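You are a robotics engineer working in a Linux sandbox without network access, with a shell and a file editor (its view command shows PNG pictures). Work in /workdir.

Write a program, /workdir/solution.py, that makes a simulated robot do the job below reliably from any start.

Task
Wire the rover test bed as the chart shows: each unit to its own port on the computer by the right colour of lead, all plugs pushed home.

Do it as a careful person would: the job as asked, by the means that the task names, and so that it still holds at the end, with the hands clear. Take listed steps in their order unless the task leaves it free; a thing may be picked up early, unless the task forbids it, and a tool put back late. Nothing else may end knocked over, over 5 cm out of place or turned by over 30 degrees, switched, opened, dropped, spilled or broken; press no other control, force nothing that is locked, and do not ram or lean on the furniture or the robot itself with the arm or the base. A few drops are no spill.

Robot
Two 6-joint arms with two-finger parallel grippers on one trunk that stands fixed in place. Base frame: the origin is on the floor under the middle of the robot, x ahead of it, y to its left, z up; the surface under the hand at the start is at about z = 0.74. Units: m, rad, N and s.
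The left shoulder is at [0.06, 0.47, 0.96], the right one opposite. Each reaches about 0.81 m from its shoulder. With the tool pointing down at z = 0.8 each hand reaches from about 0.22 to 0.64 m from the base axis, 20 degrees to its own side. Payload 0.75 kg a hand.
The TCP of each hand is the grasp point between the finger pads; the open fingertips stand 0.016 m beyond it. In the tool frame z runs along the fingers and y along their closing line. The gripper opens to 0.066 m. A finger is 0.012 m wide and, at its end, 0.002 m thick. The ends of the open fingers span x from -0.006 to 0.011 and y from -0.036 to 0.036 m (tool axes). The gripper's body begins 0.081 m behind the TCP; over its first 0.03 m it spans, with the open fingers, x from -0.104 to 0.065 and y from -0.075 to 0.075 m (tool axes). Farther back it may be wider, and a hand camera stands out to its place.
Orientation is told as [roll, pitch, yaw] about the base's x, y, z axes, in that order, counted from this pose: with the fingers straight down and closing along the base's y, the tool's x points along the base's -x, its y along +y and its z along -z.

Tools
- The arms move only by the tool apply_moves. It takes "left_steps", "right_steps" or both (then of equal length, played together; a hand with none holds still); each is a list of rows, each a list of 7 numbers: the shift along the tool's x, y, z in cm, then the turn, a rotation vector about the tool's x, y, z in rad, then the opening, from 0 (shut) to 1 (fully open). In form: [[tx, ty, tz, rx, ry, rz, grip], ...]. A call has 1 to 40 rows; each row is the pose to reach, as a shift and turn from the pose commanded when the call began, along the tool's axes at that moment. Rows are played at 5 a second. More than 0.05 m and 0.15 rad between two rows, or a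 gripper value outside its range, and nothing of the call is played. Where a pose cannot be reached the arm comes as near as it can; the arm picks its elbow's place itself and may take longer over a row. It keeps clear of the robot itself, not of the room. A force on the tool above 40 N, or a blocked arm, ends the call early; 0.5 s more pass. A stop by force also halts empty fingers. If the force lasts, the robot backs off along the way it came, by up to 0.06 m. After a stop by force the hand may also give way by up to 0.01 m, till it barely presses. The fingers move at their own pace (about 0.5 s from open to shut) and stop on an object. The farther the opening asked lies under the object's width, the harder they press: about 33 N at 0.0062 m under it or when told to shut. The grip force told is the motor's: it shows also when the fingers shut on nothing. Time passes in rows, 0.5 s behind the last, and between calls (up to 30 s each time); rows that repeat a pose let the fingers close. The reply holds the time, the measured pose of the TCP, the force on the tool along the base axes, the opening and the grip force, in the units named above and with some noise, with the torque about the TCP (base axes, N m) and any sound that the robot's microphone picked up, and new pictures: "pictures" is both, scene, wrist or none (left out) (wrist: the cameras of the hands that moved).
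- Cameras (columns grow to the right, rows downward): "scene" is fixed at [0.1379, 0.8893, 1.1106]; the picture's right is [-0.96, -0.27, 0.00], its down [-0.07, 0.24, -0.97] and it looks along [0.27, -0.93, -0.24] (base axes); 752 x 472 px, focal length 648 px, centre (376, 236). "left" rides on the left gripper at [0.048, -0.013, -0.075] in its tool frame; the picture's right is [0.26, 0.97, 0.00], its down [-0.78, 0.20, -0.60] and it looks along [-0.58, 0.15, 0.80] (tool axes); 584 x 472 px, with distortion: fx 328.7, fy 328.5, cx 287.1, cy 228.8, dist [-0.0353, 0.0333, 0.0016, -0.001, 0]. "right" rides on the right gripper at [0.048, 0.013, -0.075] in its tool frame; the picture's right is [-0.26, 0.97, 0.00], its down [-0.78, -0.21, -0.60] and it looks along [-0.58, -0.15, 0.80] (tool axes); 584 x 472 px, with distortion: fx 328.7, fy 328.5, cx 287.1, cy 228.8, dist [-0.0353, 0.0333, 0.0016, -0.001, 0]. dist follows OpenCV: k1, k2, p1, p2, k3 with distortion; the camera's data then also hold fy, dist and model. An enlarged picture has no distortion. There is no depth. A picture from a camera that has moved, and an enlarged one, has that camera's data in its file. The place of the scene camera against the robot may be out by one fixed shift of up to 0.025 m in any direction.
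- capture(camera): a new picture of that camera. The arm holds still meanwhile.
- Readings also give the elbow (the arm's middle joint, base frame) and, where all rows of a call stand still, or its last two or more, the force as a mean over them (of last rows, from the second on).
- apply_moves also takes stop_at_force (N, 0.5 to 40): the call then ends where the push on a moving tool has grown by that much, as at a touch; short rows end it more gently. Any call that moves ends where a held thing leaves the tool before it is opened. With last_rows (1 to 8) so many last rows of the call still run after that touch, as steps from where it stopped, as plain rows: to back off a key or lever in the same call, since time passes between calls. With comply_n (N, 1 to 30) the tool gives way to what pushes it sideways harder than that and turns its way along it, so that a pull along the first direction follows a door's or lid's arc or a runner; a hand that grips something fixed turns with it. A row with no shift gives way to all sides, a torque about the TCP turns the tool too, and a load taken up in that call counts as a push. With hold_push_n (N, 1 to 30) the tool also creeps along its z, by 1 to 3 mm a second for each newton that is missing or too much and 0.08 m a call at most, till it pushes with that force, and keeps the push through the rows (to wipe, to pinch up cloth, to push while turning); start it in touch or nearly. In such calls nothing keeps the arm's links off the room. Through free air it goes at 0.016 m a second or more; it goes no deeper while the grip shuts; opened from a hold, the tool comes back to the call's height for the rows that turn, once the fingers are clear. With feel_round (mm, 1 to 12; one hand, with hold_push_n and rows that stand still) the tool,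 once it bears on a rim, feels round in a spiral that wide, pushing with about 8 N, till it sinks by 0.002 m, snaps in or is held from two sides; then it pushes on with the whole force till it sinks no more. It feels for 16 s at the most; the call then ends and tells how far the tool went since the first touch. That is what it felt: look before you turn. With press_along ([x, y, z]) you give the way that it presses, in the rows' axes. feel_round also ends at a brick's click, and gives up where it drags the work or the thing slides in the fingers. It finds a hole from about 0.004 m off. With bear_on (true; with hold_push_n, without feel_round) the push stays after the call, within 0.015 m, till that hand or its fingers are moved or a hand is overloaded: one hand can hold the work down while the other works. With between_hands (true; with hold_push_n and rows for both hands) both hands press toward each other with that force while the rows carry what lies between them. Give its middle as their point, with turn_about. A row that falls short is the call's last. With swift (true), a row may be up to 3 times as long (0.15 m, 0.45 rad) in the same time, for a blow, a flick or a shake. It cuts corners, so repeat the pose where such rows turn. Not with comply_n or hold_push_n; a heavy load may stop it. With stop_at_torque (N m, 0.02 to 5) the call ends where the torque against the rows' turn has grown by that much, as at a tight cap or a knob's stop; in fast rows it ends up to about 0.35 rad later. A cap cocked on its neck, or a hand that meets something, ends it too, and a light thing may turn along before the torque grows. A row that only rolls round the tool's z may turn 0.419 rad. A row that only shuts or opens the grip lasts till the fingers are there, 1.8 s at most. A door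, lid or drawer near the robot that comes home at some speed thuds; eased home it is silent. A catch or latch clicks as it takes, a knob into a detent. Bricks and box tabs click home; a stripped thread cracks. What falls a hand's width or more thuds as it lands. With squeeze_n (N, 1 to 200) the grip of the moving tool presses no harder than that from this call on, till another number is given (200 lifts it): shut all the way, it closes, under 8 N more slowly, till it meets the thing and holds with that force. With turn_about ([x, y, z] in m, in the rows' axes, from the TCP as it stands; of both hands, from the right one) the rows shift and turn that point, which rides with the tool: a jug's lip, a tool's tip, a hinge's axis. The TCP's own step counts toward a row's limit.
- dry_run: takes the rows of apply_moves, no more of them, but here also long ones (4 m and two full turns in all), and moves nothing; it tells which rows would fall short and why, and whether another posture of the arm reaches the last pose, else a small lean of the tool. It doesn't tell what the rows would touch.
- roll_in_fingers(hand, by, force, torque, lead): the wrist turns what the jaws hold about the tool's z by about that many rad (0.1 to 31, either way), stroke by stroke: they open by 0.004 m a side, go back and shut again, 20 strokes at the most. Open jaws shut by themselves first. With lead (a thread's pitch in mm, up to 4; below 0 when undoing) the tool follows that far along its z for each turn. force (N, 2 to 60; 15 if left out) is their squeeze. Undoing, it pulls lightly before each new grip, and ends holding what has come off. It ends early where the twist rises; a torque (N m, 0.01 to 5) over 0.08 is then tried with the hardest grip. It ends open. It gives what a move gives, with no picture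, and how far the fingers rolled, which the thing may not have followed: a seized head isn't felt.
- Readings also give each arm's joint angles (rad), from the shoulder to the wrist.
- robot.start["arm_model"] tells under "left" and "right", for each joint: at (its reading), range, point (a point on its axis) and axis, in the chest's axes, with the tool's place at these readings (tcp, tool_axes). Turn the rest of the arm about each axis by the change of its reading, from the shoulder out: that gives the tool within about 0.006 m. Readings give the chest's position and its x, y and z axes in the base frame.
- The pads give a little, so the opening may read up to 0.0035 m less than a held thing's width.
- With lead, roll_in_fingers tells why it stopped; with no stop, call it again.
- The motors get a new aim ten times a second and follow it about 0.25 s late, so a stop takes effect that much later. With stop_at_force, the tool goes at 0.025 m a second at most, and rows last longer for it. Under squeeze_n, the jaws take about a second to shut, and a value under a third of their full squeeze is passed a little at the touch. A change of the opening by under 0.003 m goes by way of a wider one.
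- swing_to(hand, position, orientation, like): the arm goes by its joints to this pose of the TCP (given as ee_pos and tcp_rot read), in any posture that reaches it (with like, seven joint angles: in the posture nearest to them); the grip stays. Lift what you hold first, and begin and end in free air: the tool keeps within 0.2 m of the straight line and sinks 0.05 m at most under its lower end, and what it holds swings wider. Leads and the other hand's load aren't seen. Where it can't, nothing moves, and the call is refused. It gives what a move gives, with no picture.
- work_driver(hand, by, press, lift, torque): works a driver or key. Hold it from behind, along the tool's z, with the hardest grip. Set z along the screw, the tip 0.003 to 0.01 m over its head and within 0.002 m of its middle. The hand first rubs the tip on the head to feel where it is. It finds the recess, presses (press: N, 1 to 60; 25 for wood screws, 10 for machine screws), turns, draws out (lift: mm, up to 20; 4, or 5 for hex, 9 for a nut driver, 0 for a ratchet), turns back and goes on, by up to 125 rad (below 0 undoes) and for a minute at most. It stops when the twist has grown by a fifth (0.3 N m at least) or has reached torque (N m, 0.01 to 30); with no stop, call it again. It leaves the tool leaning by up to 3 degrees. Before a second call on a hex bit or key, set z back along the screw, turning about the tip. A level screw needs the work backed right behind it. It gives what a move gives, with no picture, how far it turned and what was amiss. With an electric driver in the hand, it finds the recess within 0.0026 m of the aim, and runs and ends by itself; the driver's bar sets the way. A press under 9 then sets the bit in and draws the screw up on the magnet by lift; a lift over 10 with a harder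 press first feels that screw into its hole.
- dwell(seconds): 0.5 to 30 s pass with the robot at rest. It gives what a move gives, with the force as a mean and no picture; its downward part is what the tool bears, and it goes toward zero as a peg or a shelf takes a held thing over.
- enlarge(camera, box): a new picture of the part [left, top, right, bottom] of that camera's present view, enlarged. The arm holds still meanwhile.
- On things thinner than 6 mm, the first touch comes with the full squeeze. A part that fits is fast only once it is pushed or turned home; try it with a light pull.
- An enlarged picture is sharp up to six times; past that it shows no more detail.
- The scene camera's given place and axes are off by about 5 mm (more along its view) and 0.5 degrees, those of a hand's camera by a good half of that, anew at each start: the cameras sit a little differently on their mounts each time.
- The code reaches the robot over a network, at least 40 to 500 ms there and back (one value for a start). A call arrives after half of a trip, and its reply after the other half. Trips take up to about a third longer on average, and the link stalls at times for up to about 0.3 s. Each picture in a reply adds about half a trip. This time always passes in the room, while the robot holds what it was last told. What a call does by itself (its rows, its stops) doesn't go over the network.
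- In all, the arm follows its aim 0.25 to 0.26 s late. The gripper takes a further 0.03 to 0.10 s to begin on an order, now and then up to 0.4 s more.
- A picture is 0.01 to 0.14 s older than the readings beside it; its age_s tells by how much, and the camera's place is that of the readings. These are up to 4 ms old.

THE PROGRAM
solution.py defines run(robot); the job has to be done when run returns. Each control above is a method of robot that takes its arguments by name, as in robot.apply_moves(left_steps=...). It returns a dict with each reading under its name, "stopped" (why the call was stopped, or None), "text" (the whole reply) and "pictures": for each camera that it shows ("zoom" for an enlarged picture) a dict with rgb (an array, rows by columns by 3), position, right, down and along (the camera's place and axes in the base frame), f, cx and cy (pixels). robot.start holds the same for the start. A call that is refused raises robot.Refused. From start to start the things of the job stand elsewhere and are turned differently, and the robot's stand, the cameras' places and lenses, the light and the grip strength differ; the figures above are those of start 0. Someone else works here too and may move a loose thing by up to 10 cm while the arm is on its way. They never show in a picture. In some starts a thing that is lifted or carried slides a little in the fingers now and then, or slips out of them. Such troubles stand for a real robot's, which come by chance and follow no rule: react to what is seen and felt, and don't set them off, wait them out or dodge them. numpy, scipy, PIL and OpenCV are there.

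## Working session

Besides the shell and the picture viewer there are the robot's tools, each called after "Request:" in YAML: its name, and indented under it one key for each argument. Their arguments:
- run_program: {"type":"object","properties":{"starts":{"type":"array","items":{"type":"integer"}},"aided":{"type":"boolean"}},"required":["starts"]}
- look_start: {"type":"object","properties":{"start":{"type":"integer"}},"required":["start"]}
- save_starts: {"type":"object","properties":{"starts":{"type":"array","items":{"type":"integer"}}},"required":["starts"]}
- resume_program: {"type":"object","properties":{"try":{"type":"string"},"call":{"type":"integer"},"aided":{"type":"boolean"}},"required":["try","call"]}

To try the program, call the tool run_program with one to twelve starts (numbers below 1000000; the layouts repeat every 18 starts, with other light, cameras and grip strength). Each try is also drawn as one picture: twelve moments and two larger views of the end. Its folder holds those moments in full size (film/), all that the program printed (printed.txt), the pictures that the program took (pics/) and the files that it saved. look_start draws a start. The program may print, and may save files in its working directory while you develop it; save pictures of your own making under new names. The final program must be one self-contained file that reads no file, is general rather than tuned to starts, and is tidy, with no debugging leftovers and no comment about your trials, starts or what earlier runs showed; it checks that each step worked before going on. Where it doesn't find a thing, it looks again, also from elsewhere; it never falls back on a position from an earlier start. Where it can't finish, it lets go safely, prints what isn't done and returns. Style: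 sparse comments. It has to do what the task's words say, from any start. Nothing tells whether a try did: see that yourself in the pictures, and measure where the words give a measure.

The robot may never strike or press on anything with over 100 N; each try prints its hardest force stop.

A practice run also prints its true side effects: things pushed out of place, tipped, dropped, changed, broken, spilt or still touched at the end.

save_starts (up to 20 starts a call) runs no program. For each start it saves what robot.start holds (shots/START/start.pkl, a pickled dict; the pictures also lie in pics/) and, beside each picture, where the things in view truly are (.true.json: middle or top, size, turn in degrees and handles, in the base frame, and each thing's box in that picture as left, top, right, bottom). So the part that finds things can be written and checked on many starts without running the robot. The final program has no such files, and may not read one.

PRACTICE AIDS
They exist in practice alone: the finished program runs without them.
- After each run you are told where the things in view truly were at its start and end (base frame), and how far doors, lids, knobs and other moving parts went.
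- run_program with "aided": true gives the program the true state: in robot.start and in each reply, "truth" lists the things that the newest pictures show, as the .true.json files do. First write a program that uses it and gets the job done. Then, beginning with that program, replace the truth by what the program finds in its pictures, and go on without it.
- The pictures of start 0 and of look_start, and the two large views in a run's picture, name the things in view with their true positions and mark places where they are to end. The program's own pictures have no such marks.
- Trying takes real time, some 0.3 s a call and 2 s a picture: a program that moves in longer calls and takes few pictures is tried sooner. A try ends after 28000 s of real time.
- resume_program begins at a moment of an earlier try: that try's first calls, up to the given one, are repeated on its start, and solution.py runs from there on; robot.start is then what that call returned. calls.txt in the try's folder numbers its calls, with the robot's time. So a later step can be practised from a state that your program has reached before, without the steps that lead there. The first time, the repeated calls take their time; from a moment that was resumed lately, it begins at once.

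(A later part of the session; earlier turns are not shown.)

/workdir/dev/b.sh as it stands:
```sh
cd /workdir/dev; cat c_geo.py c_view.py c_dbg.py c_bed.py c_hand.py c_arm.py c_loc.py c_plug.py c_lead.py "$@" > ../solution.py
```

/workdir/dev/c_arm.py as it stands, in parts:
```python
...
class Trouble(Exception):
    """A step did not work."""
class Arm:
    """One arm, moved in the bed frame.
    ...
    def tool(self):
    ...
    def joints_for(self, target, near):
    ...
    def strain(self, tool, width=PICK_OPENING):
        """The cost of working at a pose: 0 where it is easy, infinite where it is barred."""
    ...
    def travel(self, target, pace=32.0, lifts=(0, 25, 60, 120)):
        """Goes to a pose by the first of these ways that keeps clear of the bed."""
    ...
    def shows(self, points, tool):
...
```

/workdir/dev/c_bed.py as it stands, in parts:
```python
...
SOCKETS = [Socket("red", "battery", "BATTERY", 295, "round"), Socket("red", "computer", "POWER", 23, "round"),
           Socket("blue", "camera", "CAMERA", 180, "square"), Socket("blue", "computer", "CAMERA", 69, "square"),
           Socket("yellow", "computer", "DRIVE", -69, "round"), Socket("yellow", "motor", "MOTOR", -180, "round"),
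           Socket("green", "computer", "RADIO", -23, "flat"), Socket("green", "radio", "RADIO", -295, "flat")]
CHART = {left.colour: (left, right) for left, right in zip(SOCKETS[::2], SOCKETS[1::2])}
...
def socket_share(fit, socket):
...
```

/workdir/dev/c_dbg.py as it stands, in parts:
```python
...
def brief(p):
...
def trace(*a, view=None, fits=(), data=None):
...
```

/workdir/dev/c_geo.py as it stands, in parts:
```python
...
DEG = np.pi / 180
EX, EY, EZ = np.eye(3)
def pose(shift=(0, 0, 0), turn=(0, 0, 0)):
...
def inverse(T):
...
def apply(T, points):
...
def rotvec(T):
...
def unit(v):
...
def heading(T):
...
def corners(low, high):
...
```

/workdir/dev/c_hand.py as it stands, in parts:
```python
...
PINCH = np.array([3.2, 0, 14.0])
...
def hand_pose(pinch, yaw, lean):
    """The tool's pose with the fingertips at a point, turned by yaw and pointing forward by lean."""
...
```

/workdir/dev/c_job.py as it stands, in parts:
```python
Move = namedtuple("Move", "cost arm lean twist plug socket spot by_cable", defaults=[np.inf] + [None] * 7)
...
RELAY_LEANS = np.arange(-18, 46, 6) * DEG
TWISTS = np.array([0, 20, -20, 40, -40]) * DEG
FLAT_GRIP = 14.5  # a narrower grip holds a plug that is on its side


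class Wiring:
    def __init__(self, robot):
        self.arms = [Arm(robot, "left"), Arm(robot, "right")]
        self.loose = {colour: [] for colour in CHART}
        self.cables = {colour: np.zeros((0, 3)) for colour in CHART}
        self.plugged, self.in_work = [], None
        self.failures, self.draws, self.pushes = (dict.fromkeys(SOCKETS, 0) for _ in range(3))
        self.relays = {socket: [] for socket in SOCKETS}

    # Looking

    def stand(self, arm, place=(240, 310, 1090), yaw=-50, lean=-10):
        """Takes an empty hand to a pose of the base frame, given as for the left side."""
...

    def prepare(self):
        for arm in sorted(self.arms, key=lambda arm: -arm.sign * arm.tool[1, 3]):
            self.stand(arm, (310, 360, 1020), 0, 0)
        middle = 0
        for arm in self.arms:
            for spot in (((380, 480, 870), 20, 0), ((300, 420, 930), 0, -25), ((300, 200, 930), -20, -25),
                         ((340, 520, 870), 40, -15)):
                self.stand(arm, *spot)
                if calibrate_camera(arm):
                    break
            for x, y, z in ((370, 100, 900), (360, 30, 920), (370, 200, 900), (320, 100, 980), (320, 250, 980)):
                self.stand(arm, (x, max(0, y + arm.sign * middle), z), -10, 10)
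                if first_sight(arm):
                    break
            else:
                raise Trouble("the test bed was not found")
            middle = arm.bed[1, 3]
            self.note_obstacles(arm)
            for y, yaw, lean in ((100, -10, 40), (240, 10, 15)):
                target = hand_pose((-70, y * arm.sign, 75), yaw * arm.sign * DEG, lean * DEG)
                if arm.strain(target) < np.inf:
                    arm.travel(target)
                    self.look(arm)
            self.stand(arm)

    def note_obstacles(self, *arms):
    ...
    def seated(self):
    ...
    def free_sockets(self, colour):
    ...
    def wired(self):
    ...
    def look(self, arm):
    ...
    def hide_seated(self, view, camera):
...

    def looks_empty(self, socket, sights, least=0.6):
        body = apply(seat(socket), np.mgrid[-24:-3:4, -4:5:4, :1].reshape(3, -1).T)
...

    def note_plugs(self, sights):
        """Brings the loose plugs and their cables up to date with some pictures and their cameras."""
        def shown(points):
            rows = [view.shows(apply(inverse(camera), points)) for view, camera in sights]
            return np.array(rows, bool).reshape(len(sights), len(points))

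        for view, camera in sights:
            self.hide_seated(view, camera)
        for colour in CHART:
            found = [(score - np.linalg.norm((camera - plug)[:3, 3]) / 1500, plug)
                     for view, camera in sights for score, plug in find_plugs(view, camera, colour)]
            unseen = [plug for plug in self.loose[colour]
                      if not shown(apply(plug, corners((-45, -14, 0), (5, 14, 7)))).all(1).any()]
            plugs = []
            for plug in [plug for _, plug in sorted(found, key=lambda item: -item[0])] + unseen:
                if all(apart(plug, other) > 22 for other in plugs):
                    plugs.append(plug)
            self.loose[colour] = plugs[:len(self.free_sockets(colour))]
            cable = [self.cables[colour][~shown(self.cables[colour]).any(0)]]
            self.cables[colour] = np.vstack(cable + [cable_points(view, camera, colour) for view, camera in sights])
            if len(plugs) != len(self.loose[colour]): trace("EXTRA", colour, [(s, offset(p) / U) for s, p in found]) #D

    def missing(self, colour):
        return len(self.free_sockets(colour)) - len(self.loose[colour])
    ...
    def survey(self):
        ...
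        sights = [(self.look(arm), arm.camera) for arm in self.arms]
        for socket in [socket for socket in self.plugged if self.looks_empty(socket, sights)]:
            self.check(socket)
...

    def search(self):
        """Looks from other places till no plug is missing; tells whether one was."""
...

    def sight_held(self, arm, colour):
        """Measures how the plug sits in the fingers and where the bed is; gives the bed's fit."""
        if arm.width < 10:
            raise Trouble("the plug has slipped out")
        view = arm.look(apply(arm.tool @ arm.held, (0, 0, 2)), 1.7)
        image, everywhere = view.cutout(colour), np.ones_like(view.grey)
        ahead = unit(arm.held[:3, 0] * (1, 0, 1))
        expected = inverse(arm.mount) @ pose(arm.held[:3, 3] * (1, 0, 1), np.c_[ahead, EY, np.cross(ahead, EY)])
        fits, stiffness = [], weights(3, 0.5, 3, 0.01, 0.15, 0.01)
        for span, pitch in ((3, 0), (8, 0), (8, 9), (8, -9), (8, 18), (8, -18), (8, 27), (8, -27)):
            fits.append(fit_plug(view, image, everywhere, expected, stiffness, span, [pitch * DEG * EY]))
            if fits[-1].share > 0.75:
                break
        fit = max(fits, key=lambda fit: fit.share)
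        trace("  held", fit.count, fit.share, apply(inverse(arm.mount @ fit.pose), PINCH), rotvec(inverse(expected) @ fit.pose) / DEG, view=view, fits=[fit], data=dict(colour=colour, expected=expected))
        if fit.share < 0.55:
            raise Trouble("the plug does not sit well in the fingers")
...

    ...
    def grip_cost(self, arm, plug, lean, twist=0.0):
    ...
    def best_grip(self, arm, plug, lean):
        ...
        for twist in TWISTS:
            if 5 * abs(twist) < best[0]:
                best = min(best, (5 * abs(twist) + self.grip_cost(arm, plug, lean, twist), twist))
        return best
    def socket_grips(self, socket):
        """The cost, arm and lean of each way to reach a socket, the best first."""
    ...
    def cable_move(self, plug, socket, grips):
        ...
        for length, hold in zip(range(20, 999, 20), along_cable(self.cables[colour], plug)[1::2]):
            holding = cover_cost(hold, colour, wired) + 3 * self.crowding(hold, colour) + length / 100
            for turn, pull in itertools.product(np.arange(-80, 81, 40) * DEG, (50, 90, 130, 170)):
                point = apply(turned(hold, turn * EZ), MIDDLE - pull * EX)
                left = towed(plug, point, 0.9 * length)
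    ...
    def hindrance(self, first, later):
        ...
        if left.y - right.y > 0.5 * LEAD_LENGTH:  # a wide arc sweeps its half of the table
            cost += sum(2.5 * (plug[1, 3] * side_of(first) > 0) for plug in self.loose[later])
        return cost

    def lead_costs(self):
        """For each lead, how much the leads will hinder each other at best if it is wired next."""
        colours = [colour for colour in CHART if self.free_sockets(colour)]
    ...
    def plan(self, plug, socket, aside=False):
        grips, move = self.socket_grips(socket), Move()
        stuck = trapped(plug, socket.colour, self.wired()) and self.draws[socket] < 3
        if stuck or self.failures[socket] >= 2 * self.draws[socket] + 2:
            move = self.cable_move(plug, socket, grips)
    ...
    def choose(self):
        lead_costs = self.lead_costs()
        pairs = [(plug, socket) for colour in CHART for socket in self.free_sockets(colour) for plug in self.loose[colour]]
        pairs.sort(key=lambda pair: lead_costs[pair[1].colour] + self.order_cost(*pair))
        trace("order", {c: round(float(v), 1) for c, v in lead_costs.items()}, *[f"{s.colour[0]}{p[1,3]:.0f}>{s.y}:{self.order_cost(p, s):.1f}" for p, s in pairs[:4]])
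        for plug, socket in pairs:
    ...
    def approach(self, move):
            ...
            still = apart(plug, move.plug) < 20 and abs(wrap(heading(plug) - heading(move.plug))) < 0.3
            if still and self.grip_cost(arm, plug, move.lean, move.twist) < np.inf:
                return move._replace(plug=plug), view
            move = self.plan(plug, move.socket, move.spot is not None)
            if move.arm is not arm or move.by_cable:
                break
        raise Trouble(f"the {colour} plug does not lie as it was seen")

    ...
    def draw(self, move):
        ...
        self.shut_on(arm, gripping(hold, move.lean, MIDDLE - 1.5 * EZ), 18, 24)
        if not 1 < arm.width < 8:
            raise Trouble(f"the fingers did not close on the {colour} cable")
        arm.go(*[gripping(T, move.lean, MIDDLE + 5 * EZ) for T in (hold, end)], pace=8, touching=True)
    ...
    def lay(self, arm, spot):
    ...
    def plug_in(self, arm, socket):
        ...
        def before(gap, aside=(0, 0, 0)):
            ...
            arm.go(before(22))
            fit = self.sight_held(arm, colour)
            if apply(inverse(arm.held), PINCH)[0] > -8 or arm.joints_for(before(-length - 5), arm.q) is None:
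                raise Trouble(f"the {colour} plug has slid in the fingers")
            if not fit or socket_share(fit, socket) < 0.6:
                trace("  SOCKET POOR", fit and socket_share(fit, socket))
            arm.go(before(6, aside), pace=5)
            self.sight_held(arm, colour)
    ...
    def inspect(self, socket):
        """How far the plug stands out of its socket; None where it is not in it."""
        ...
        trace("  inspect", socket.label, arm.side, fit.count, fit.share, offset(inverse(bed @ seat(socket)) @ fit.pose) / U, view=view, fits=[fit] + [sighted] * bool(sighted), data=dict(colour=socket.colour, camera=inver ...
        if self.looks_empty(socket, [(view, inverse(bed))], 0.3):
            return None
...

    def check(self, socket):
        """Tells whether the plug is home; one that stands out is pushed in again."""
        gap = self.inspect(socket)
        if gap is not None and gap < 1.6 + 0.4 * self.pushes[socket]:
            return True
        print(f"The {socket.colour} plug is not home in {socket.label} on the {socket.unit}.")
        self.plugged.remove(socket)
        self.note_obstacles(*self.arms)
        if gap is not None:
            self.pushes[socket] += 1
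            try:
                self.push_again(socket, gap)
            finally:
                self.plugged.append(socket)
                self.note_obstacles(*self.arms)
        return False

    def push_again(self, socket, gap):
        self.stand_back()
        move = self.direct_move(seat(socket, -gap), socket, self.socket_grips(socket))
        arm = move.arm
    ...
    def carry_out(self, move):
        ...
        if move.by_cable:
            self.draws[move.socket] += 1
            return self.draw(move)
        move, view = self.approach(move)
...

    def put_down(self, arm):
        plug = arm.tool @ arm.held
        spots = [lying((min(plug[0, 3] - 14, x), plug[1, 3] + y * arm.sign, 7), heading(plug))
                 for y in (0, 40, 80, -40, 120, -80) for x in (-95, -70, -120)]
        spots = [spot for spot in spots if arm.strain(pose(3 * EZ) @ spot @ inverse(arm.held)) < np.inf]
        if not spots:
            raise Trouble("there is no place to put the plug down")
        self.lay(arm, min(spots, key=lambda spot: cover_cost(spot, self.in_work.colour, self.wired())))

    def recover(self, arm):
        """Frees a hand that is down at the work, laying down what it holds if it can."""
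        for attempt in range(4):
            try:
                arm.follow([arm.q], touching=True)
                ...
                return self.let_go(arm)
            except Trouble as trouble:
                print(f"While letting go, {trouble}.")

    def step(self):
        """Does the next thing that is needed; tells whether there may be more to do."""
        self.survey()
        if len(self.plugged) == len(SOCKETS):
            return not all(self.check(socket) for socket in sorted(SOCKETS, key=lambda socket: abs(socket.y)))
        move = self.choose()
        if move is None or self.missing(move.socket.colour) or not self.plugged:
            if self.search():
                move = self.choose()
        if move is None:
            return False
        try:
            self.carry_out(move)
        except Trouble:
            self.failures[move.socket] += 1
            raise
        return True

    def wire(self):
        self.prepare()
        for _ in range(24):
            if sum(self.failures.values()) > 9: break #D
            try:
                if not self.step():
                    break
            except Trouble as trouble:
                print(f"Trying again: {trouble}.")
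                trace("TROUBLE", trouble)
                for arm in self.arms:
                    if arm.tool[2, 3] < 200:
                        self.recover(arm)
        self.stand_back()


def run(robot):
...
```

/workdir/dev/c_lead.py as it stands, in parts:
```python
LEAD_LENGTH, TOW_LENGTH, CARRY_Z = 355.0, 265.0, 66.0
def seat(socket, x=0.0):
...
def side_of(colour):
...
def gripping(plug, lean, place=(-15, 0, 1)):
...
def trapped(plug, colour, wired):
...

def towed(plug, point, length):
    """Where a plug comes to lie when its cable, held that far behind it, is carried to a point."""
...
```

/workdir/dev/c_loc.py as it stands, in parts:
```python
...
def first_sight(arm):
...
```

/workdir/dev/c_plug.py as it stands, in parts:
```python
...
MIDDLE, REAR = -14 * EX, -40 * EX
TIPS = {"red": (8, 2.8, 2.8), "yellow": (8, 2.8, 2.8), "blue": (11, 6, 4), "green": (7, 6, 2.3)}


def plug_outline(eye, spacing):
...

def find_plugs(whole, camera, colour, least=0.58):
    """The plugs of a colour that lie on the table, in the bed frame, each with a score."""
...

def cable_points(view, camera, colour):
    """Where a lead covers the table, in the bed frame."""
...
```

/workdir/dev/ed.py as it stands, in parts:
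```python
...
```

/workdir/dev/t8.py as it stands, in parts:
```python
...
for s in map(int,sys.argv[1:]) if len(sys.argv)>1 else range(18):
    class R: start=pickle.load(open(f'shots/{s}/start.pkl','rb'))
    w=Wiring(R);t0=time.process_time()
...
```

View /workdir/view/m.png

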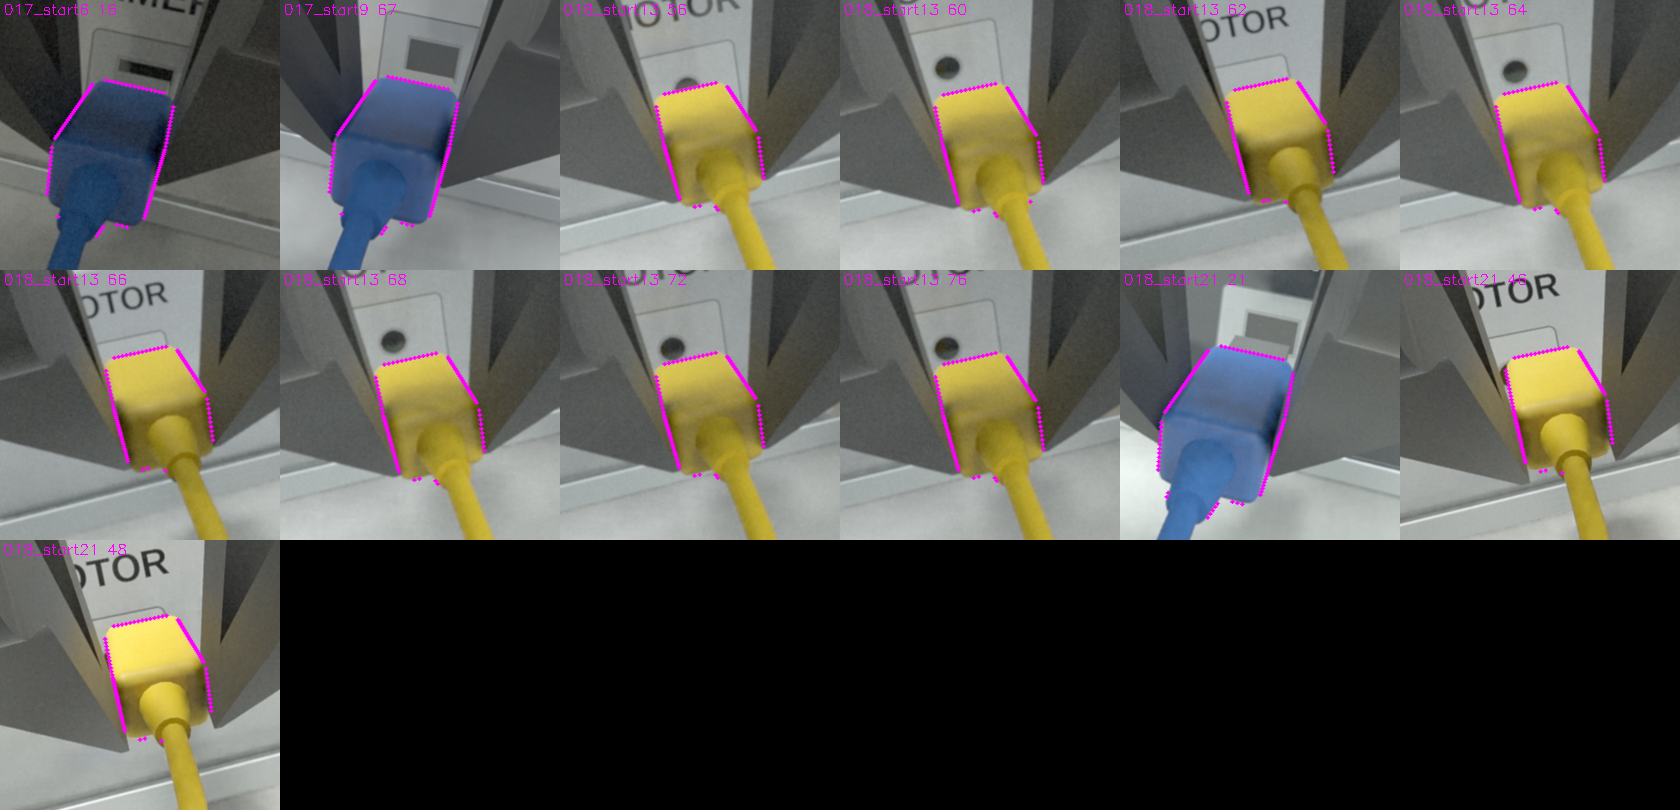

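```bash
cd /workdir; cat > dev/an18.py <<'E'
import re,glob,sys,numpy as np
for run in sorted(sum([glob.glob(f'runs/{a}*') for a in sys.argv[1:]],[]),key=lambda r:int(r.split('start')[1])%18):
    last=None;plan=None
    for l in open(run+'/log.txt'):
        if ' plan ' in l: plan=l.split()
        if ' survey ' in l:
            P=[(m[0],*map(int,m[1:])) for m in re.findall(r'(\w)\((-?\d+),(-?\d+),(-?\d+)\)',l)]
            if last and plan:
                for p in last:
                    q=[x for x in P if x[0]==p[0]]
                    if p[0]!=plan[1][0] and len(q)==sum(x[0]==p[0] for x in last):
                        n=min(q,key=lambda x:np.hypot(x[1]-p[1],x[2]-p[2]))
                        if np.hypot(n[1]-p[1],n[2]-p[2])>15: print(run[5:],plan[1],plan[2],plan[9],plan[10],'own',[x[1:] for x in last if x[0]==plan[1][0]],'moved',p,n[1:])
            last=P
E
python3 dev/an18.py 016 017 018; python3 dev/t8.py; pgrep -f mkset
```

```text
016_start0 green RADIO -240. 6.7 own [(-58, -240, -18)] moved ('b', -111, -148, 13) (-69, -175, 6)
016_start0 yellow DRIVE 6.4 -4.8 own [(-139, 80, 63)] moved ('b', -130, -19, 31) (-87, -42, 36)
017_start0 blue CAMERA 6.8 1.2 own [(-130, -19, 17), (-107, -143, 16)] moved ('y', -106, -68, -1) (-112, 16, 35)
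017_start1 blue CAMERA 6.9 -1.2 own [(-104, -141, 28), (-163, -27, 27)] moved ('g', -80, -86, -3) (-93, 9, 29)
017_start3 blue CAMERA 6.9 -4.5 own [(-61, -167, 3), (-68, -41, -5)] moved ('g', -160, -93, -12) (-185, -224, -35)
017_start3 yellow MOTOR 6.6 -2. own [(-88, 50, -8), (-58, 175, -2)] moved ('b', -88, -123, -61) (-97, -91, -48)
017_start3 yellow MOTOR 6.6 -2. own [(-88, 50, -8), (-58, 175, -2)] moved ('g', -122, 36, 21) (-121, 3, 2)
017_start3 blue CAMERA 6.8 3.2 own [(-100, -88, -56)] moved ('g', -124, 5, 4) (-121, 87, 42)
017_start3 yellow MOTOR 6.7 1.4 own [(-159, -88, -64)] moved ('g', -121, 87, 42) (-113, 73, 36)
017_start3 yellow MOTOR -153.8 6.9 own [(-57, -154, -11)] moved ('g', -109, 72, 33) (-100, 55, 28)
018_start21 blue 180 (-68,-39,-1) None own [(-61, -163, 7), (-68, -39, -1)] moved ('g', -161, -96, -16) (-186, -223, -35)
018_start21 blue 69 (-88,-119,-62) None own [(-88, -119, -62)] moved ('g', -125, 31, 15) (-136, 100, 45)
018_start21 yellow -180 (-85,-111,-42) None own [(-59, 173, 21), (-85, -111, -42)] moved ('g', -133, 100, 43) (-110, 61, 7)
016_start4 blue CAMERA 7. -4.5 own [(-45, -135, -1), (-37, -10, -11)] moved ('y', -144, 14, 1) (-133, 42, 8)
016_start4 blue CAMERA 6.9 -2.5 own [(-69, -97, -50)] moved ('y', -144, 143, 0) (-161, 170, 12)
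016_start4 red POWER 7. -0.9 own [(-65, 91, -19)] moved ('y', -160, 171, 7) (-73, 111, -12)
017_start4 blue CAMERA 7. -5.2 own [(-48, -140, -3), (-37, -11, -10)] moved ('y', -88, -58, 1) (-86, -41, -6)
017_start4 blue CAMERA -120.5 6.8 own [(-61, -121, -53)] moved ('y', -86, -41, -6) (-100, 84, 43)
018_start22 blue 180 (-37,-10,-10) None own [(-46, -135, 0), (-37, -10, -10)] moved ('y', -143, 15, 2) (-133, 31, 5)
017_start5 blue CAMERA 7. -0.4 own [(-77, -164, 12), (-150, -30, 8)] moved ('y', -51, -84, 15) (-52, -45, 3)
017_start6 blue CAMERA 7.1 0.1 own [(-29, -141, 16), (-57, -17, 12)] moved ('y', -74, -60, 33) (-81, -35, 39)
017_start6 blue CAMERA -132.1 6.2 own [(-52, -132, -59), (-81, 190, 26)] moved ('y', -81, -35, 39) (-120, 50, 50)
017_start6 blue CAMERA -132.1 6.2 own [(-52, -132, -59), (-81, 190, 26)] moved ('y', -140, 41, 27) (-148, 56, 30)
017_start6 blue CAMERA 7. -6.3 own [(-81, 190, 23)] moved ('y', -148, 56, 30) (-156, 71, 36)
016_start7 green RADIO 7. -1.8 own [(-159, -249, -51)] moved ('b', -106, -145, 33) (-71, -164, 25)
016_start7 blue CAMERA -183.4 6.9 own [(-72, -183, -44)] moved ('r', -45, 256, 36) (-40, 272, 39)
017_start8 blue CAMERA 6.7 1.5 own [(-76, -42, 19), (-33, -163, 20)] moved ('y', -175, -68, -14) (-152, -46, -8)
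018_start26 blue 180 (-75,-39,19) None own [(-75, -39, 19), (-30, -164, 25)] moved ('g', -96, -110, -37) (-99, 12, 13)
018_start26 blue 69 (-100,-53,-55) None own [(-100, -53, -55)] moved ('g', -99, 12, 13) (-98, 116, 63)
017_start9 yellow DRIVE 6.2 -1.1 own [(-98, 87, 74)] moved ('r', -13, 141, 52) (-103, 138, 61)
017_start9 yellow DRIVE 6.2 -1.1 own [(-98, 87, 74)] moved ('r', -82, 270, 50) (-103, 138, 61)
017_start9 red BATTERY 7.1 -1.1 own [(-30, 30, 63), (-103, 138, 61)] moved ('b', -93, -46, 10) (-105, -22, 32)
017_start9 yellow MOTOR 7.1 -0.6 own [(-62, -21, 18)] moved ('g', 21, -410, 39) (15, -395, 30)
018_start27 yellow -69 (-101,105,70) None own [(-101, 105, 70)] moved ('r', -16, 145, 46) (-113, 140, 55)
018_start27 yellow -69 (-101,105,70) None own [(-101, 105, 70)] moved ('r', -80, 270, 41) (-113, 140, 55)
018_start27 red 295 (-113,140,55) None own [(-54, 12, 58), (-113, 140, 55)] moved ('b', -94, -43, 10) (-98, -18, 30)
018_start27 red 23 (-96,25,-83) (-107,115,-83) own [(-98, -61, -93)] moved ('b', -98, -18, 30) (-94, -37, 12)
018_start15 blue 180 (-114,-50,-16) None own [(-114, -50, -16), (-148, -176, -17)] moved ('g', -169, -106, 10) (-163, -9, 33)
018_start15 blue 69 (-180,-63,-72) None own [(-180, -63, -72)] moved ('r', -15, 260, -3) (-41, 267, 144)
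018_start15 green -23 (-163,-11,32) None own [(-163, -11, 32), (-149, -234, -4)] moved ('r', -41, 267, 144) (-15, 260, -2)
018_start16 blue 180 (-51,-47,1) None own [(-63, -178, -1), (-51, -47, 1)] moved ('y', -144, -73, -21) (-143, 31, -153)
018_start17 yellow -180 (-96,63,7) None own [(-107, 190, 2), (-96, 63, 7)] moved ('r', -75, 107, -30) (-65, 78, 13)
0 [495.  84.] 2s R:y-72>-180 L:g-114~(-61,-26,14)A L:y69>-69 L:r222>295 L:r90>23 L:b-23>180tow280 L:b-17>69 L:g-26>-23 R:g-249>-295
1 [538.  45.] 1s R:y57t20>-180tow-205 R:y95>-69 L:r290>295 L:r174>23 L:b-41>180tow255 L:b-42>69 L:g-101[cov2]>-23 R:g-242>-295
2 [485. -17.] 1s L:b-61>180 L:b-119>69 R:y60[cov2]>-180tow-255 R:y43>-69 L:r231>23 L:r318>295 R:g-304>-23 R:g-325>-295
3 [539. 136.] 3s L:b-42>180 L:b-120>69 L:g-99>-23 R:g-237>-295 L:y41[cov1]~(-64,-128,-35)$6 R:y-128t40[cov1]>-180tow-280 L:y18>-69 L:r238>23 L:r306>295
4 [527.  73.] 1s L:b-0>180tow205 L:r101~(-61,28,-7)A L:b-92>69 L:g-99t-20>-23 R:g-223>-295 R:y21t20>-180tow-305 L:y-9>-69 L:r229>295 L:r20>23
5 [541. -24.] 2s R:g-214~(-87,-236,19)A R:y-82>-180 R:y52>-69 L:r231>295 L:r92>23 L:b-38t-20>180tow280 L:b-17>69 R:g-236>-23 R:g-321>-295
6 [481.  24.] 2s R:g-218~(-86,-242,-6)A R:y-55>-180 R:y52>-69 L:r267>295 L:b-9~(-120,9,42)A L:r133>23 L:b9>180tow255 L:b-40>69 R:g-242>-23 R:g-322>-295
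7 [539.  77.] 3s L:y78~(-62,-35,-19)$5 R:y-35t20>-180 L:y120>-69 L:b-6>180tow255 L:b-42>69 L:g-102[cov3]>-23 R:g-238>-295 L:r272>23 L:r322>295
8 [530. -29.] 1s R:y-59>-180 R:y85>-69 L:r257>295 L:r117>23 L:b-30t-40>180tow255 L:b-40>69 R:g-104[cov2]>-23 R:g-228>-295
9 [534. -31.] 1s R:y93t20>-180tow-205 R:y95>-69 L:r283>295 L:r155>23 L:b-32t-20>180tow280 L:b-18>69 R:g-289>-23 R:g-313>-295
10 [516.  19.] 1s R:y53>-180 R:y114>-69 L:b-5t-20>180tow280 L:b-9>69 R:g-328>-295 R:g-189>-23 L:r242>23 L:r321>295
11 [542. 129.] 2s L:b-111>180 L:b-119>69 R:y-53t40>-180tow-280 L:y13>-69 L:r236>23 L:r321>295 R:g-244~(-62,-115,22) L:g-115t-20[cov1]>-23 R:g-322>-295
12 [482.  87.] 2s L:r204~(-62,234,-27)A L:b-44>180 L:b-115>69 R:g-304>-295 L:g-174t-20>-23 R:y37t20>-180tow-255 L:y42>-69 L:r234>23tow-2 L:r291>295
13 [537.  86.] 2s L:b-39>180 L:b-110>69 R:g-333>-295 R:g-203~(-64,-52,35) L:g-52t-20>-23 R:y48t40[cov1]>-180tow-255 L:y43>-69 L:r235>23 L:r323>295
14 [530. -86.] 2s L:b93>180 R:b-42>69 R:y-52>-180tow-255 R:y39>-69 R:g-312>-295 R:g-178[cov2]>-23 L:r283~(-86,116,-15) R:r116t20[cov1]>23 L:r316>295
15 [537. 127.] 3s L:y82~(-64,-99,-39)$19 R:y-99t40>-180 L:y120>-69 L:b-47[cov1]>180tow255 L:b-39>69 L:g-101[cov3]>-23 R:g-244>-295 L:r264>23 L:r321>295
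16 [539.   1.] 1s L:b-72t-20>180 L:b-121>69 R:y-92>-180tow-255 R:y35>-69 L:r210>295tow320 L:r55[cov1]>23 R:g-264>-23 R:g-324>-295
17 [530. -45.] 1s R:y88>-180 R:y120>-69 L:r249>295 L:r132>23 L:b-6t-20>180tow280 L:b-18>69 R:g-264>-23 R:g-324>-295
4604
```

```bash
cd /workdir; for d in runs/01[78]*; do grep -B2 " survey " $d/log.txt | grep POOR | sed "s|^|$d |"; done; grep -h "fingers [lr]" runs/01[78]*/log.txt | awk '$4<0.95' | cut -c1-60; grep -h "first [lr]" runs/01[78]*/log.txt | awk '$5<0.8 || $6<3' | cut -c1-60
cd dev; cat > /tmp/e.py <<'E'
from ed import F
with F('c_lead.py') as f:
    f.rep('''def towed(''','''def encircled(plug, cable):
    """Whether a plug lies inside the bend of another lead."""
    hull = cv2.convexHull(cable[:, :2].astype(np.float32)) if len(cable) > 2 else None
    return hull is not None and cv2.pointPolygonTest(hull, apply(plug, MIDDLE)[:2].tolist(), True) > 10


def towed(''')
with F('c_job.py') as f:
    f.rep("TWISTS = np.array([0, 20, -20, 40, -40]) * DEG","TWISTS = np.array([0, 20, -20, 30, -30]) * DEG")
    f.rep("FLAT_GRIP = 14.5  # a narrower grip holds a plug that is on its side\n","FLAT_GRIP = 14.5  # a narrower grip holds a plug that is on its side\nMAX_STEPS, MAX_FAILURES, MAX_PUSHES = 60, 10, 4\n")
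    f.swap('__init__','''
    def __init__(self, robot):
        self.arms = [Arm(robot, "left"), Arm(robot, "right")]
        self.troubles = Trouble, robot.Refused, ValueError, cv2.error
        self.loose = {colour: [] for colour in CHART}
        self.cables = {colour: np.zeros((0, 3)) for colour in CHART}
        self.plugged, self.in_work, self.least_score = [], None, PLUG_SCORE
        self.failures, self.pushes = (dict.fromkeys(SOCKETS, 0) for _ in range(2))
        self.relays, self.draws = ({socket: [] for socket in SOCKETS} for _ in range(2))
''')
    f.swap('prepare','''
    def prepare(self):
        """Measures each hand's camera and finds the bed with it."""
        for arm in sorted(self.arms, key=lambda arm: -arm.sign * arm.tool[1, 3]):
            self.stand(arm, (310, 360, 1020), 0, 0)
        for arm in [arm for arm in self.arms if not arm.obstacles]:
            for spot in (((380, 480, 870), 20, 0), ((300, 420, 930), 0, -25), ((300, 200, 930), -20, -25),
                         ((340, 520, 870), 40, -15)):
                self.stand(arm, *spot)
                if calibrate_camera(arm):
                    break
            for x, y, z in ((370, 100, 900), (360, 30, 920), (370, 200, 900), (320, 100, 980), (320, 250, 980)):
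                self.stand(arm, (x, max(0, y + arm.sign * self.arms[0].bed[1, 3]), z), -10, 10)
                if first_sight(arm):
                    break
            else:
                raise Trouble("the test bed was not found")
            self.note_obstacles(arm)
            for y, yaw, lean in ((100, -10, 40), (240, 10, 15)):
                target = hand_pose((-70, y * arm.sign, 75), yaw * arm.sign * DEG, lean * DEG)
                if arm.strain(target) < np.inf:
                    arm.travel(target)
                    self.look(arm)
            self.stand(arm)
''')
    f.swap('looks_empty','')
    f.swap('note_plugs','''
    def note_plugs(self, sights):
        """Brings the loose plugs and their cables up to date with some pictures and their cameras."""
        def shown(points):
            rows = [view.shows(apply(inverse(camera), points)) for view, camera in sights]
            return np.array(rows, bool).reshape(len(sights), len(points))

        for view, camera in sights:
            self.hide_seated(view, camera)
        for colour in CHART:
            found = [(score - np.linalg.norm((camera - plug)[:3, 3]) / 1500, plug) for view, camera in sights
                     for score, plug in find_plugs(view, camera, colour, self.least_score)]
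            earlier = [plug for plug in self.loose[colour] if colour_share(plug, colour, sights) > 0.85
                       or not shown(apply(plug, corners((-45, -14, 0), (5, 14, 7)))).all(1).any()]
            plugs = []
            for plug in [plug for _, plug in sorted(found, key=lambda item: -item[0])] + earlier:
                if all(apart(plug, other) > 22 for other in plugs):
                    plugs.append(plug)
            self.loose[colour] = plugs[:len(self.free_sockets(colour))]
            cable = [self.cables[colour][~shown(self.cables[colour]).any(0)]]
            self.cables[colour] = np.vstack(cable + [cable_points(view, camera, colour) for view, camera in sights])
            if len(plugs) != len(self.loose[colour]): trace("EXTRA", colour, *[f"{s:.2f}{brief(p)}" for s, p in found], *map(brief, earlier)) #D
''')
    f.rep("if self.looks_empty(socket, sights)]:","if colour_share(seat(socket), socket.colour, sights) < 0.6]:")
    f.rep("if self.looks_empty(socket, [(view, inverse(bed))], 0.3):","if colour_share(seat(socket), socket.colour, [(view, inverse(bed))]) < 0.3:")
    f.swap('sight_held','''
    def sight_held(self, arm, colour):
        """Measures how the plug sits in the fingers and where the bed is."""
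        if arm.width < 10:
            raise Trouble("the plug has slipped out")
        view = arm.look(apply(arm.tool @ arm.held, (0, 0, 2)), 1.7)
        ahead = unit(arm.held[:3, 0] * (1, 0, 1))
        expected = inverse(arm.mount) @ pose(arm.held[:3, 3] * (1, 0, 1), np.c_[ahead, EY, np.cross(ahead, EY)])
        fit = fit_held(view, expected, colour)
        if fit is None: trace("  NOHELD", view=view, data=dict(colour=colour, expected=expected)) #D
        if fit is None:
            raise Trouble("the plug does not sit well in the fingers")
        trace("  held", fit.count, fit.share, apply(inverse(arm.mount @ fit.pose), PINCH), rotvec(inverse(expected) @ fit.pose) / DEG, fit.rating, view=view, fits=[fit], data=dict(colour=colour, expected=expected))
        arm.held = arm.mount @ fit.pose
        sight_bed(arm, view, self.seated() + [(colour, arm.tool @ arm.held)])
''')
    f.rep('''            if 5 * abs(twist) < best[0]:
                best = min(best, (5 * abs(twist) + self.grip_cost(arm, plug, lean, twist), twist))''','''            if 14 * twist ** 2 < best[0]:
                best = min(best, (14 * twist ** 2 + self.grip_cost(arm, plug, lean, twist), twist))''')
    f.rep('''+ length / 100
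''','''+ length / 100
            holding += sum(3 * (apart(hold, tried) < 30) for tried in self.draws[socket])
''')
    f.rep('''            cost += sum(2.5 * (plug[1, 3] * side_of(first) > 0) for plug in self.loose[later])
''','''            cost += sum(2.5 * (plug[1, 3] * side_of(first) > 0) for plug in self.loose[later])
        if side_of(first) != side_of(later):  # a towed lead sweeps along what lies in its bend
            tow = max((abs(plug[1, 3] - socket.y) for plug in self.loose[first] for socket in CHART[first]), default=0)
            cost += np.clip((tow - TOW_LENGTH) / 15, 0, 5) * sum(encircled(plug, self.cables[first]) for plug in self.loose[later])
''')
    f.rep('''        grips, move = self.socket_grips(socket), Move()
        stuck = trapped(plug, socket.colour, self.wired()) and self.draws[socket] < 3
        if stuck or self.failures[socket] >= 2 * self.draws[socket] + 2:''','''        grips, move, draws = self.socket_grips(socket), Move(), len(self.draws[socket])
        if (trapped(plug, socket.colour, self.wired()) and draws < 4) or self.failures[socket] >= 2 * draws + 2:''')
    f.rep("for socket in self.free_sockets(colour) for plug in self.loose[colour]]\n","for socket in self.free_sockets(colour)\n                 for plug in self.loose[colour] if self.failures[socket] < MAX_FAILURES]\n")
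    f.rep('''            if still and self.grip_cost(arm, plug, move.lean, move.twist) < np.inf:
                return move._replace(plug=plug), view
            move = self.plan(plug, move.socket, move.spot is not None)
            if move.arm is not arm or move.by_cable:
                break
''','''            if not still or self.grip_cost(arm, plug, move.lean, move.twist) == np.inf:
                move = self.plan(plug, move.socket, move.spot is not None)
            if move.arm is not arm or move.by_cable:
                break
            if still:
                return move._replace(plug=plug), view
''')
    f.rep('''        if not 1 < arm.width < 8:
            raise Trouble(f"the fingers did not close on the {colour} cable")''','''        if arm.width > 8:
            raise Trouble(f"the fingers closed on more than the {colour} cable")''')
    f.rep('''            fit = self.sight_held(arm, colour)
            if apply(inverse(arm.held), PINCH)[0] > -8 or arm.joints_for(before(-length - 5), arm.q) is None:
                raise Trouble(f"the {colour} plug has slid in the fingers")
            if not fit or socket_share(fit, socket) < 0.6:
                trace("  SOCKET POOR", fit and socket_share(fit, socket))
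''','''            self.sight_held(arm, colour)
            if not -27 < apply(inverse(arm.held), PINCH)[0] < -8 or arm.joints_for(before(-length - 5), arm.q) is None:
                raise Trouble(f"the {colour} plug has slid in the fingers")
''')
    f.swap('check','''
    def check(self, socket):
        """Tells whether the plug can be left as it is; one that stands out is pushed in again."""
        gap = self.inspect(socket)
        if gap is not None and gap < 1.6 + 0.4 * min(self.pushes[socket], 2):
            return True
        print(f"The {socket.colour} plug is not home in {socket.label} on the {socket.unit}.")
        self.pushes[socket] = 0 if gap is None else self.pushes[socket] + 1
        if self.pushes[socket] > MAX_PUSHES:
            return True
        self.plugged.remove(socket)
        self.note_obstacles(*self.arms)
        if gap is not None:
            try:
                self.push_again(socket, gap)
            finally:
                self.plugged.append(socket)
                self.note_obstacles(*self.arms)
        return False
''')
    f.rep("            self.draws[move.socket] += 1\n","            self.draws[move.socket].append(move.plug)\n")
    f.swap('put_down','''
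    def put_down(self, arm):
        plug = arm.tool @ arm.held
        spots = [lying((min(plug[0, 3] - 14, x), plug[1, 3] + y * arm.sign, 7), heading(plug))
                 for y in (0, 40, 80, -40, 120, -80) for x in (-95, -70, -120)]
        spots.sort(key=lambda spot: cover_cost(spot, self.in_work.colour, self.wired()))
        askew = inverse(gripping(pose(10 * EZ), 0.5))  # for a plug that cannot be brought level
        for held, spot in itertools.product((arm.held, askew), spots):
            if arm.strain(pose(3 * EZ) @ spot @ inverse(held)) < np.inf:
                arm.held = held
                return self.lay(arm, spot)
        raise Trouble("there is no place to put the plug down")
''')
    f.rep('''            except Trouble as trouble:
                print(f"While letting go, {trouble}.")''','''            except self.troubles as trouble:
                print(f"While letting go: {trouble}.")''')
    f.swap('step','''
    def step(self):
        """Does the next thing that is needed; tells whether there may be more to do."""
        if not all(arm.obstacles for arm in self.arms):
            self.prepare()
        self.survey()
        if len(self.plugged) == len(SOCKETS):
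            return not self.check_all()
        move = self.choose()
        if (move is None or self.missing(move.socket.colour) or not self.plugged) and self.search():
            move = self.choose()
        if move is None:
            self.least_score -= 0.1
            return self.least_score > 0.3 or not self.check_all()
        try:
            self.carry_out(move)
        except self.troubles:
            self.failures[move.socket] += 1
            raise
        return True

    def attempt(self, action):
        """Gives what the action gives; after a trouble it frees the hands and gives True."""
        try:
            return action()
        except self.troubles as trouble:
            print(f"A step did not work: {trouble}.")
            trace("TROUBLE", trouble)
            if not isinstance(trouble, Trouble): import traceback; trace(traceback.format_exc()) #D
        for arm in self.arms:
            if arm.tool[2, 3] < 200:
                self.recover(arm)
        return True
''')
    f.swap('wire','''
    def wire(self):
        for action, tries in ((self.step, MAX_STEPS), (self.stand_back, 4)):
            for _ in range(tries):
                if action == self.step and (sum(self.failures.values()) > 12 or _ > 30): break #D
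                if not self.attempt(action):
                    break
        undone = [socket for socket in SOCKETS if socket not in self.plugged or self.pushes[socket] > MAX_PUSHES]
        for socket in undone:
            print(f"Not done: the {socket.colour} plug is not home in {socket.label} on the {socket.unit}.")
        if not undone:
            print("All eight plugs are home.")
''')
    f.rep('''    def push_again(''','''    def check_all(self):
        return all(self.check(socket) for socket in sorted(self.plugged, key=lambda socket: abs(socket.y)))

    def push_again(''')
with F('c_plug.py') as f:
    f.rep("least=0.58)","least=PLUG_SCORE)")
    f.rep('''"green": (7, 6, 2.3)}
''','''"green": (7, 6, 2.3)}
PLUG_SCORE = 0.58
''')
    f.rep('''def cable_points(''','''def colour_share(plug, colour, sights):
    """How much of a plug's place has that colour in the best of some pictures; 1 where none shows it."""
    body = apply(plug, np.mgrid[-24:-3:4, -4:5:4, :1].reshape(3, -1).T)
    return max(((sample(view.tint(colour), view.project(points)) > 0.3).mean() for view, camera in sights
                for points in [apply(inverse(camera), body)] if view.shows(points).all()), default=1)


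def cable_points(''')
E
PYTHONPATH=. python3 /tmp/e.py; sh b.sh c_job.py; cd ..; python3 dev/t8.py; pgrep -f mkset; tail -1 /tmp/mkset.out
```

```text
#1 fingers left 0.88 [-2.   0.6 -3.6  0.  -0.  -0.3]
#1 fingers left 0.89 [-0.6  1.6  0.3  0.   0.   0.1]
#1 fingers left 0.88 [ 1.2  1.8 -0.2  0.1 -0.1 -0.2]
#2 fingers left 0.93 [ 1.3  1.7 -0.3  0.  -0.2 -0.3]
#1 fingers left 0.93 [ 0.3 -0.4 -5.8  0.2  0.   0.3]
#1 fingers left 0.88 [ 0.4  1.6  0.6 -0.1  0.1  0.1]
#1 fingers left 0.90 [ 0.   0.4  3.2  0.2 -0.1  0.1]
#1 fingers left 0.88 [-1.9  1.6 -1.3  0.1  0.1  0.3]
#1 fingers left 0.88 [ 3.8 -3.  -4.7  0.2 -0.  -0. ]
#2 fingers left 0.92 [ 3.9 -3.  -4.8  0.1 -0.1 -0.1]
#6 first right 205 0.81 2 [533.7 127.1 738.9  -0.9   0.5   0
#7 first right 239 0.90 2 [533.7 -20.1 741.3   2.4   1.7  -2
#6 first right 179 0.65 2 [485.1  19.9 731.9  -1.2  -0.3   1
#7 first right 281 0.90 2 [527.9 -40.  725.7   0.2   5.1  -3
#2 first left 218 0.92 2 [525.5 -84.1 744.8  -1.   -0.4  -2.
#6 first right 220 0.85 2 [530.  -65.4 737.2  -4.8  -1.1   7
4604
runs/018_start27/pics/207_right.png 447 0.7Traceback (most recent call last):
  File "/workdir/dev/t8.py", line 17, in <module>
    w=Wiring(R);t0=time.process_time()
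  File "/workdir/solution.py", line 1041, in __init__
    self.troubles = Trouble, robot.Refused, ValueError, cv2.error
                             ^^^^^^^^^^^^^
AttributeError: type object 'R' has no attribute 'Refused'
```

```bash
cd /workdir; sed -i "s/class R: start=/class R: Refused=KeyError;start=/" dev/t8.py; python3 dev/t8.py; pgrep -f mkset
```

```text
0 [495.  84.] 1s R:y-72>-180 L:g-114~(-61,-26,14)A L:y69>-69 L:r222>295 L:r90>23 L:b-23>180tow280 L:b-17>69 L:g-26>-23 R:g-249>-295
1 [538.  45.] 1s R:y57t20>-180tow-205 R:y95>-69 L:r290>295 L:r174>23 L:b-41>180tow255 L:b-42>69 L:g-101[cov2]>-23 R:g-242>-295
2 [485. -17.] 1s L:b-61>180 L:b-119>69 R:y60[cov2]>-180tow-255 R:y43>-69 L:r231>23 L:r318>295 R:g-304>-23 R:g-325>-295
3 [539. 136.] 3s L:b-42>180 L:b-120>69 L:g-99>-23 R:g-237>-295 L:y41[cov1]~(-203,-194,-102)$15 R:y-194t20>-180tow-280 L:y18>-69 L:r238>23 L:r306>295
4 [527.  73.] 1s L:b-0>180tow205 L:r101~(-61,28,-7)A L:b-92>69 L:g-99t-20>-23 R:g-223>-295 R:y21t20>-180tow-305 L:y-9>-69 L:r229>295 L:r20>23
5 [541. -24.] 1s R:g-214~(-87,-236,19)A R:y-82>-180 R:y52>-69 L:r231>295 L:r92>23 L:b-38t-20>180tow280 L:b-17>69 R:g-236>-23 R:g-321>-295
6 [481.  24.] 1s R:g-218~(-86,-242,-6)A R:y-55>-180 R:y52>-69 L:r267>295 L:b-9~(-120,9,42)A L:r133>23 L:b9>180tow255 L:b-40>69 R:g-242>-23 R:g-322>-295
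7 [539.  77.] 2s L:g-102>-23 R:g-238>-295 L:y78~(-158,-102,-61)$7 R:y-102t20[cov1]>-180 L:y120>-69 L:b-6>180tow305 L:b8>69 L:r272>23 L:r322>295
8 [530. -29.] 1s R:y-59>-180 R:y85>-69 L:r257>295 L:r117>23 L:b-30t-30>180tow255 L:b-40>69 R:g-104[cov2]>-23 R:g-228>-295
9 [534. -31.] 1s R:y93t20>-180tow-205 R:y95>-69 L:r283>295 L:r155>23 L:b-32t-20>180tow280 L:b-18>69 R:g-289>-23 R:g-313>-295
10 [516.  19.] 1s R:y53>-180 R:y114>-69 L:b-5t-20>180tow280 L:b-9>69 R:g-328>-295 R:g-189>-23 L:r242>23 L:r321>295
11 [542. 129.] 2s L:b-111>180 L:b-119>69 R:y-53t30>-180tow-280$5 L:y13>-69 L:r236>23 L:r321>295 R:g-244~(-62,-115,22) L:g-115t-20[cov1]>-23 R:g-322>-295
12 [482.  87.] 1s L:r204~(-62,234,-27)A L:b-44>180 L:b-115>69 R:g-304>-295 L:g-174t-20>-23 R:y37t20>-180tow-255 L:y42>-69 L:r234>23tow-2 L:r291>295
13 [537.  86.] 3s L:b-39>180 L:b-110>69 R:g-333>-295 R:g-203~(-64,-52,35) L:g-52t-20>-23 L:y48[cov1]~(-154,-69,-37) R:y-69t20>-180tow-255 L:y43>-69 L:r235>23 L:r323>295
14 [530. -86.] 2s L:b93>180 R:b-42>69 R:y-52>-180tow-255 R:y39>-69 R:g-312>-295 R:g-178[cov2]>-23 L:r283~(-86,116,-15) R:r116t20[cov1]>23 L:r316>295
15 [537. 127.] 25s L:g-101>-23 R:g-244>-295 L:y82~(-64,-99,-39)$20 L:y-99[cov1]~(-159,-103,-63)$21 L:y-103[cov1]~(-194,-73,-64)$21 L:y-73~(-87,-5,-22)$23 L:y-5~(-64,-99,-39)$24 L:y-99[cov1]~(-201,-134,-92)$24 L:y-134~(-155,-40,-46)$24 L:y-40~(-159,-103,-63)$24 L:y-103[cov1]~(-71,-163,-74)$25 L:y-163[cov1]~(-155,21,-42)$25 L:y21~(-192,-11,-53)$25 L:y-11~(-194,-73,-64)$26 L:y-73~(-125,-133,-69)$26 L:b-47[cov1]>180tow255 L:b-39>69 L:y-133[cov3]~(-168,-224,-103)$17 R:y-224t20[cov1]>-180tow-255 L:y42>-69
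16 [539.   1.] 1s L:b-72t-20>180 L:b-121>69 R:y-92>-180tow-255 R:y35>-69 L:r210>295tow320 L:r55[cov1]>23 R:g-264>-23 R:g-324>-295
17 [530. -45.] 1s R:y88>-180 R:y120>-69 L:r249>295 L:r132>23 L:b-6t-20>180tow280 L:b-18>69 R:g-264>-23 R:g-324>-295
```

```bash
cd /workdir; (python3 dev/t9.py 017_ > /tmp/a.out; cp view/m.png view/a.png) & sleep 100; python3 dev/t9.py 018_start2 018_start1{0,1,2,3,4,5,7} > /tmp/b.out; wait; wc -l /tmp/a.out /tmp/b.out; cat /tmp/b.out | sed 's/018_start//;s/.png//' | cut -c1-100
```

```text
  41 /tmp/a.out
  23 /tmp/b.out
  64 total
0 10/070_left red O0.42(-68,341,-36)
1 10/109_left red O0.40(-64,343,-30)
2 10/289_right red N0.62(-84,309,47)
3 12/115_left yellow N0.78(-121,174,8)
4 13/092_left yellow O0.52(-91,44,-18)
5 13/133_left yellow O0.51(-90,44,-19)
6 14/177_right red N0.80(-93,267,35) O0.67(-97,270,51)
7 17/256_left green N0.63(-45,-273,145) O0.62(-26,-293,-49)
8 22/113_right red N0.68(-68,90,9) O0.55(-67,82,-8)
9 22/146_right red N0.62(-67,90,8) O0.46(-88,223,15) O0.51(-67,82,-9)
10 26/284_right green N0.66(-113,91,-109) O0.59(-103,117,61)
11 27/030_right green N0.53(-2,-425,-145) O0.67(19,-411,34)
12 27/069_left yellow N0.84(-102,101,62) O0.63(-96,96,65)
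13 27/070_right green N0.75(-52,-303,32)
14 27/115_right green N0.53(22,-408,35) O0.51(-5,-425,-150)
15 27/134_right blue N0.67(-92,-43,9) O0.60(-102,-45,10)
16 27/152_left green N0.71(-55,-299,52) O0.64(-53,-302,37)
17 27/153_right blue N0.65(-91,-43,8) O0.60(-101,-44,10)
18 27/153_right green N0.54(22,-409,34) O0.50(-5,-428,-146)
19 27/268_right blue O0.65(-77,-172,9)
20 27/307_right blue O0.55(-116,-31,91)
21 27/307_right green O0.49(24,-408,36)
571 [51.8 65.6 72.4 81.7 88.3] 156.84102725982666 90.00986695289612
```

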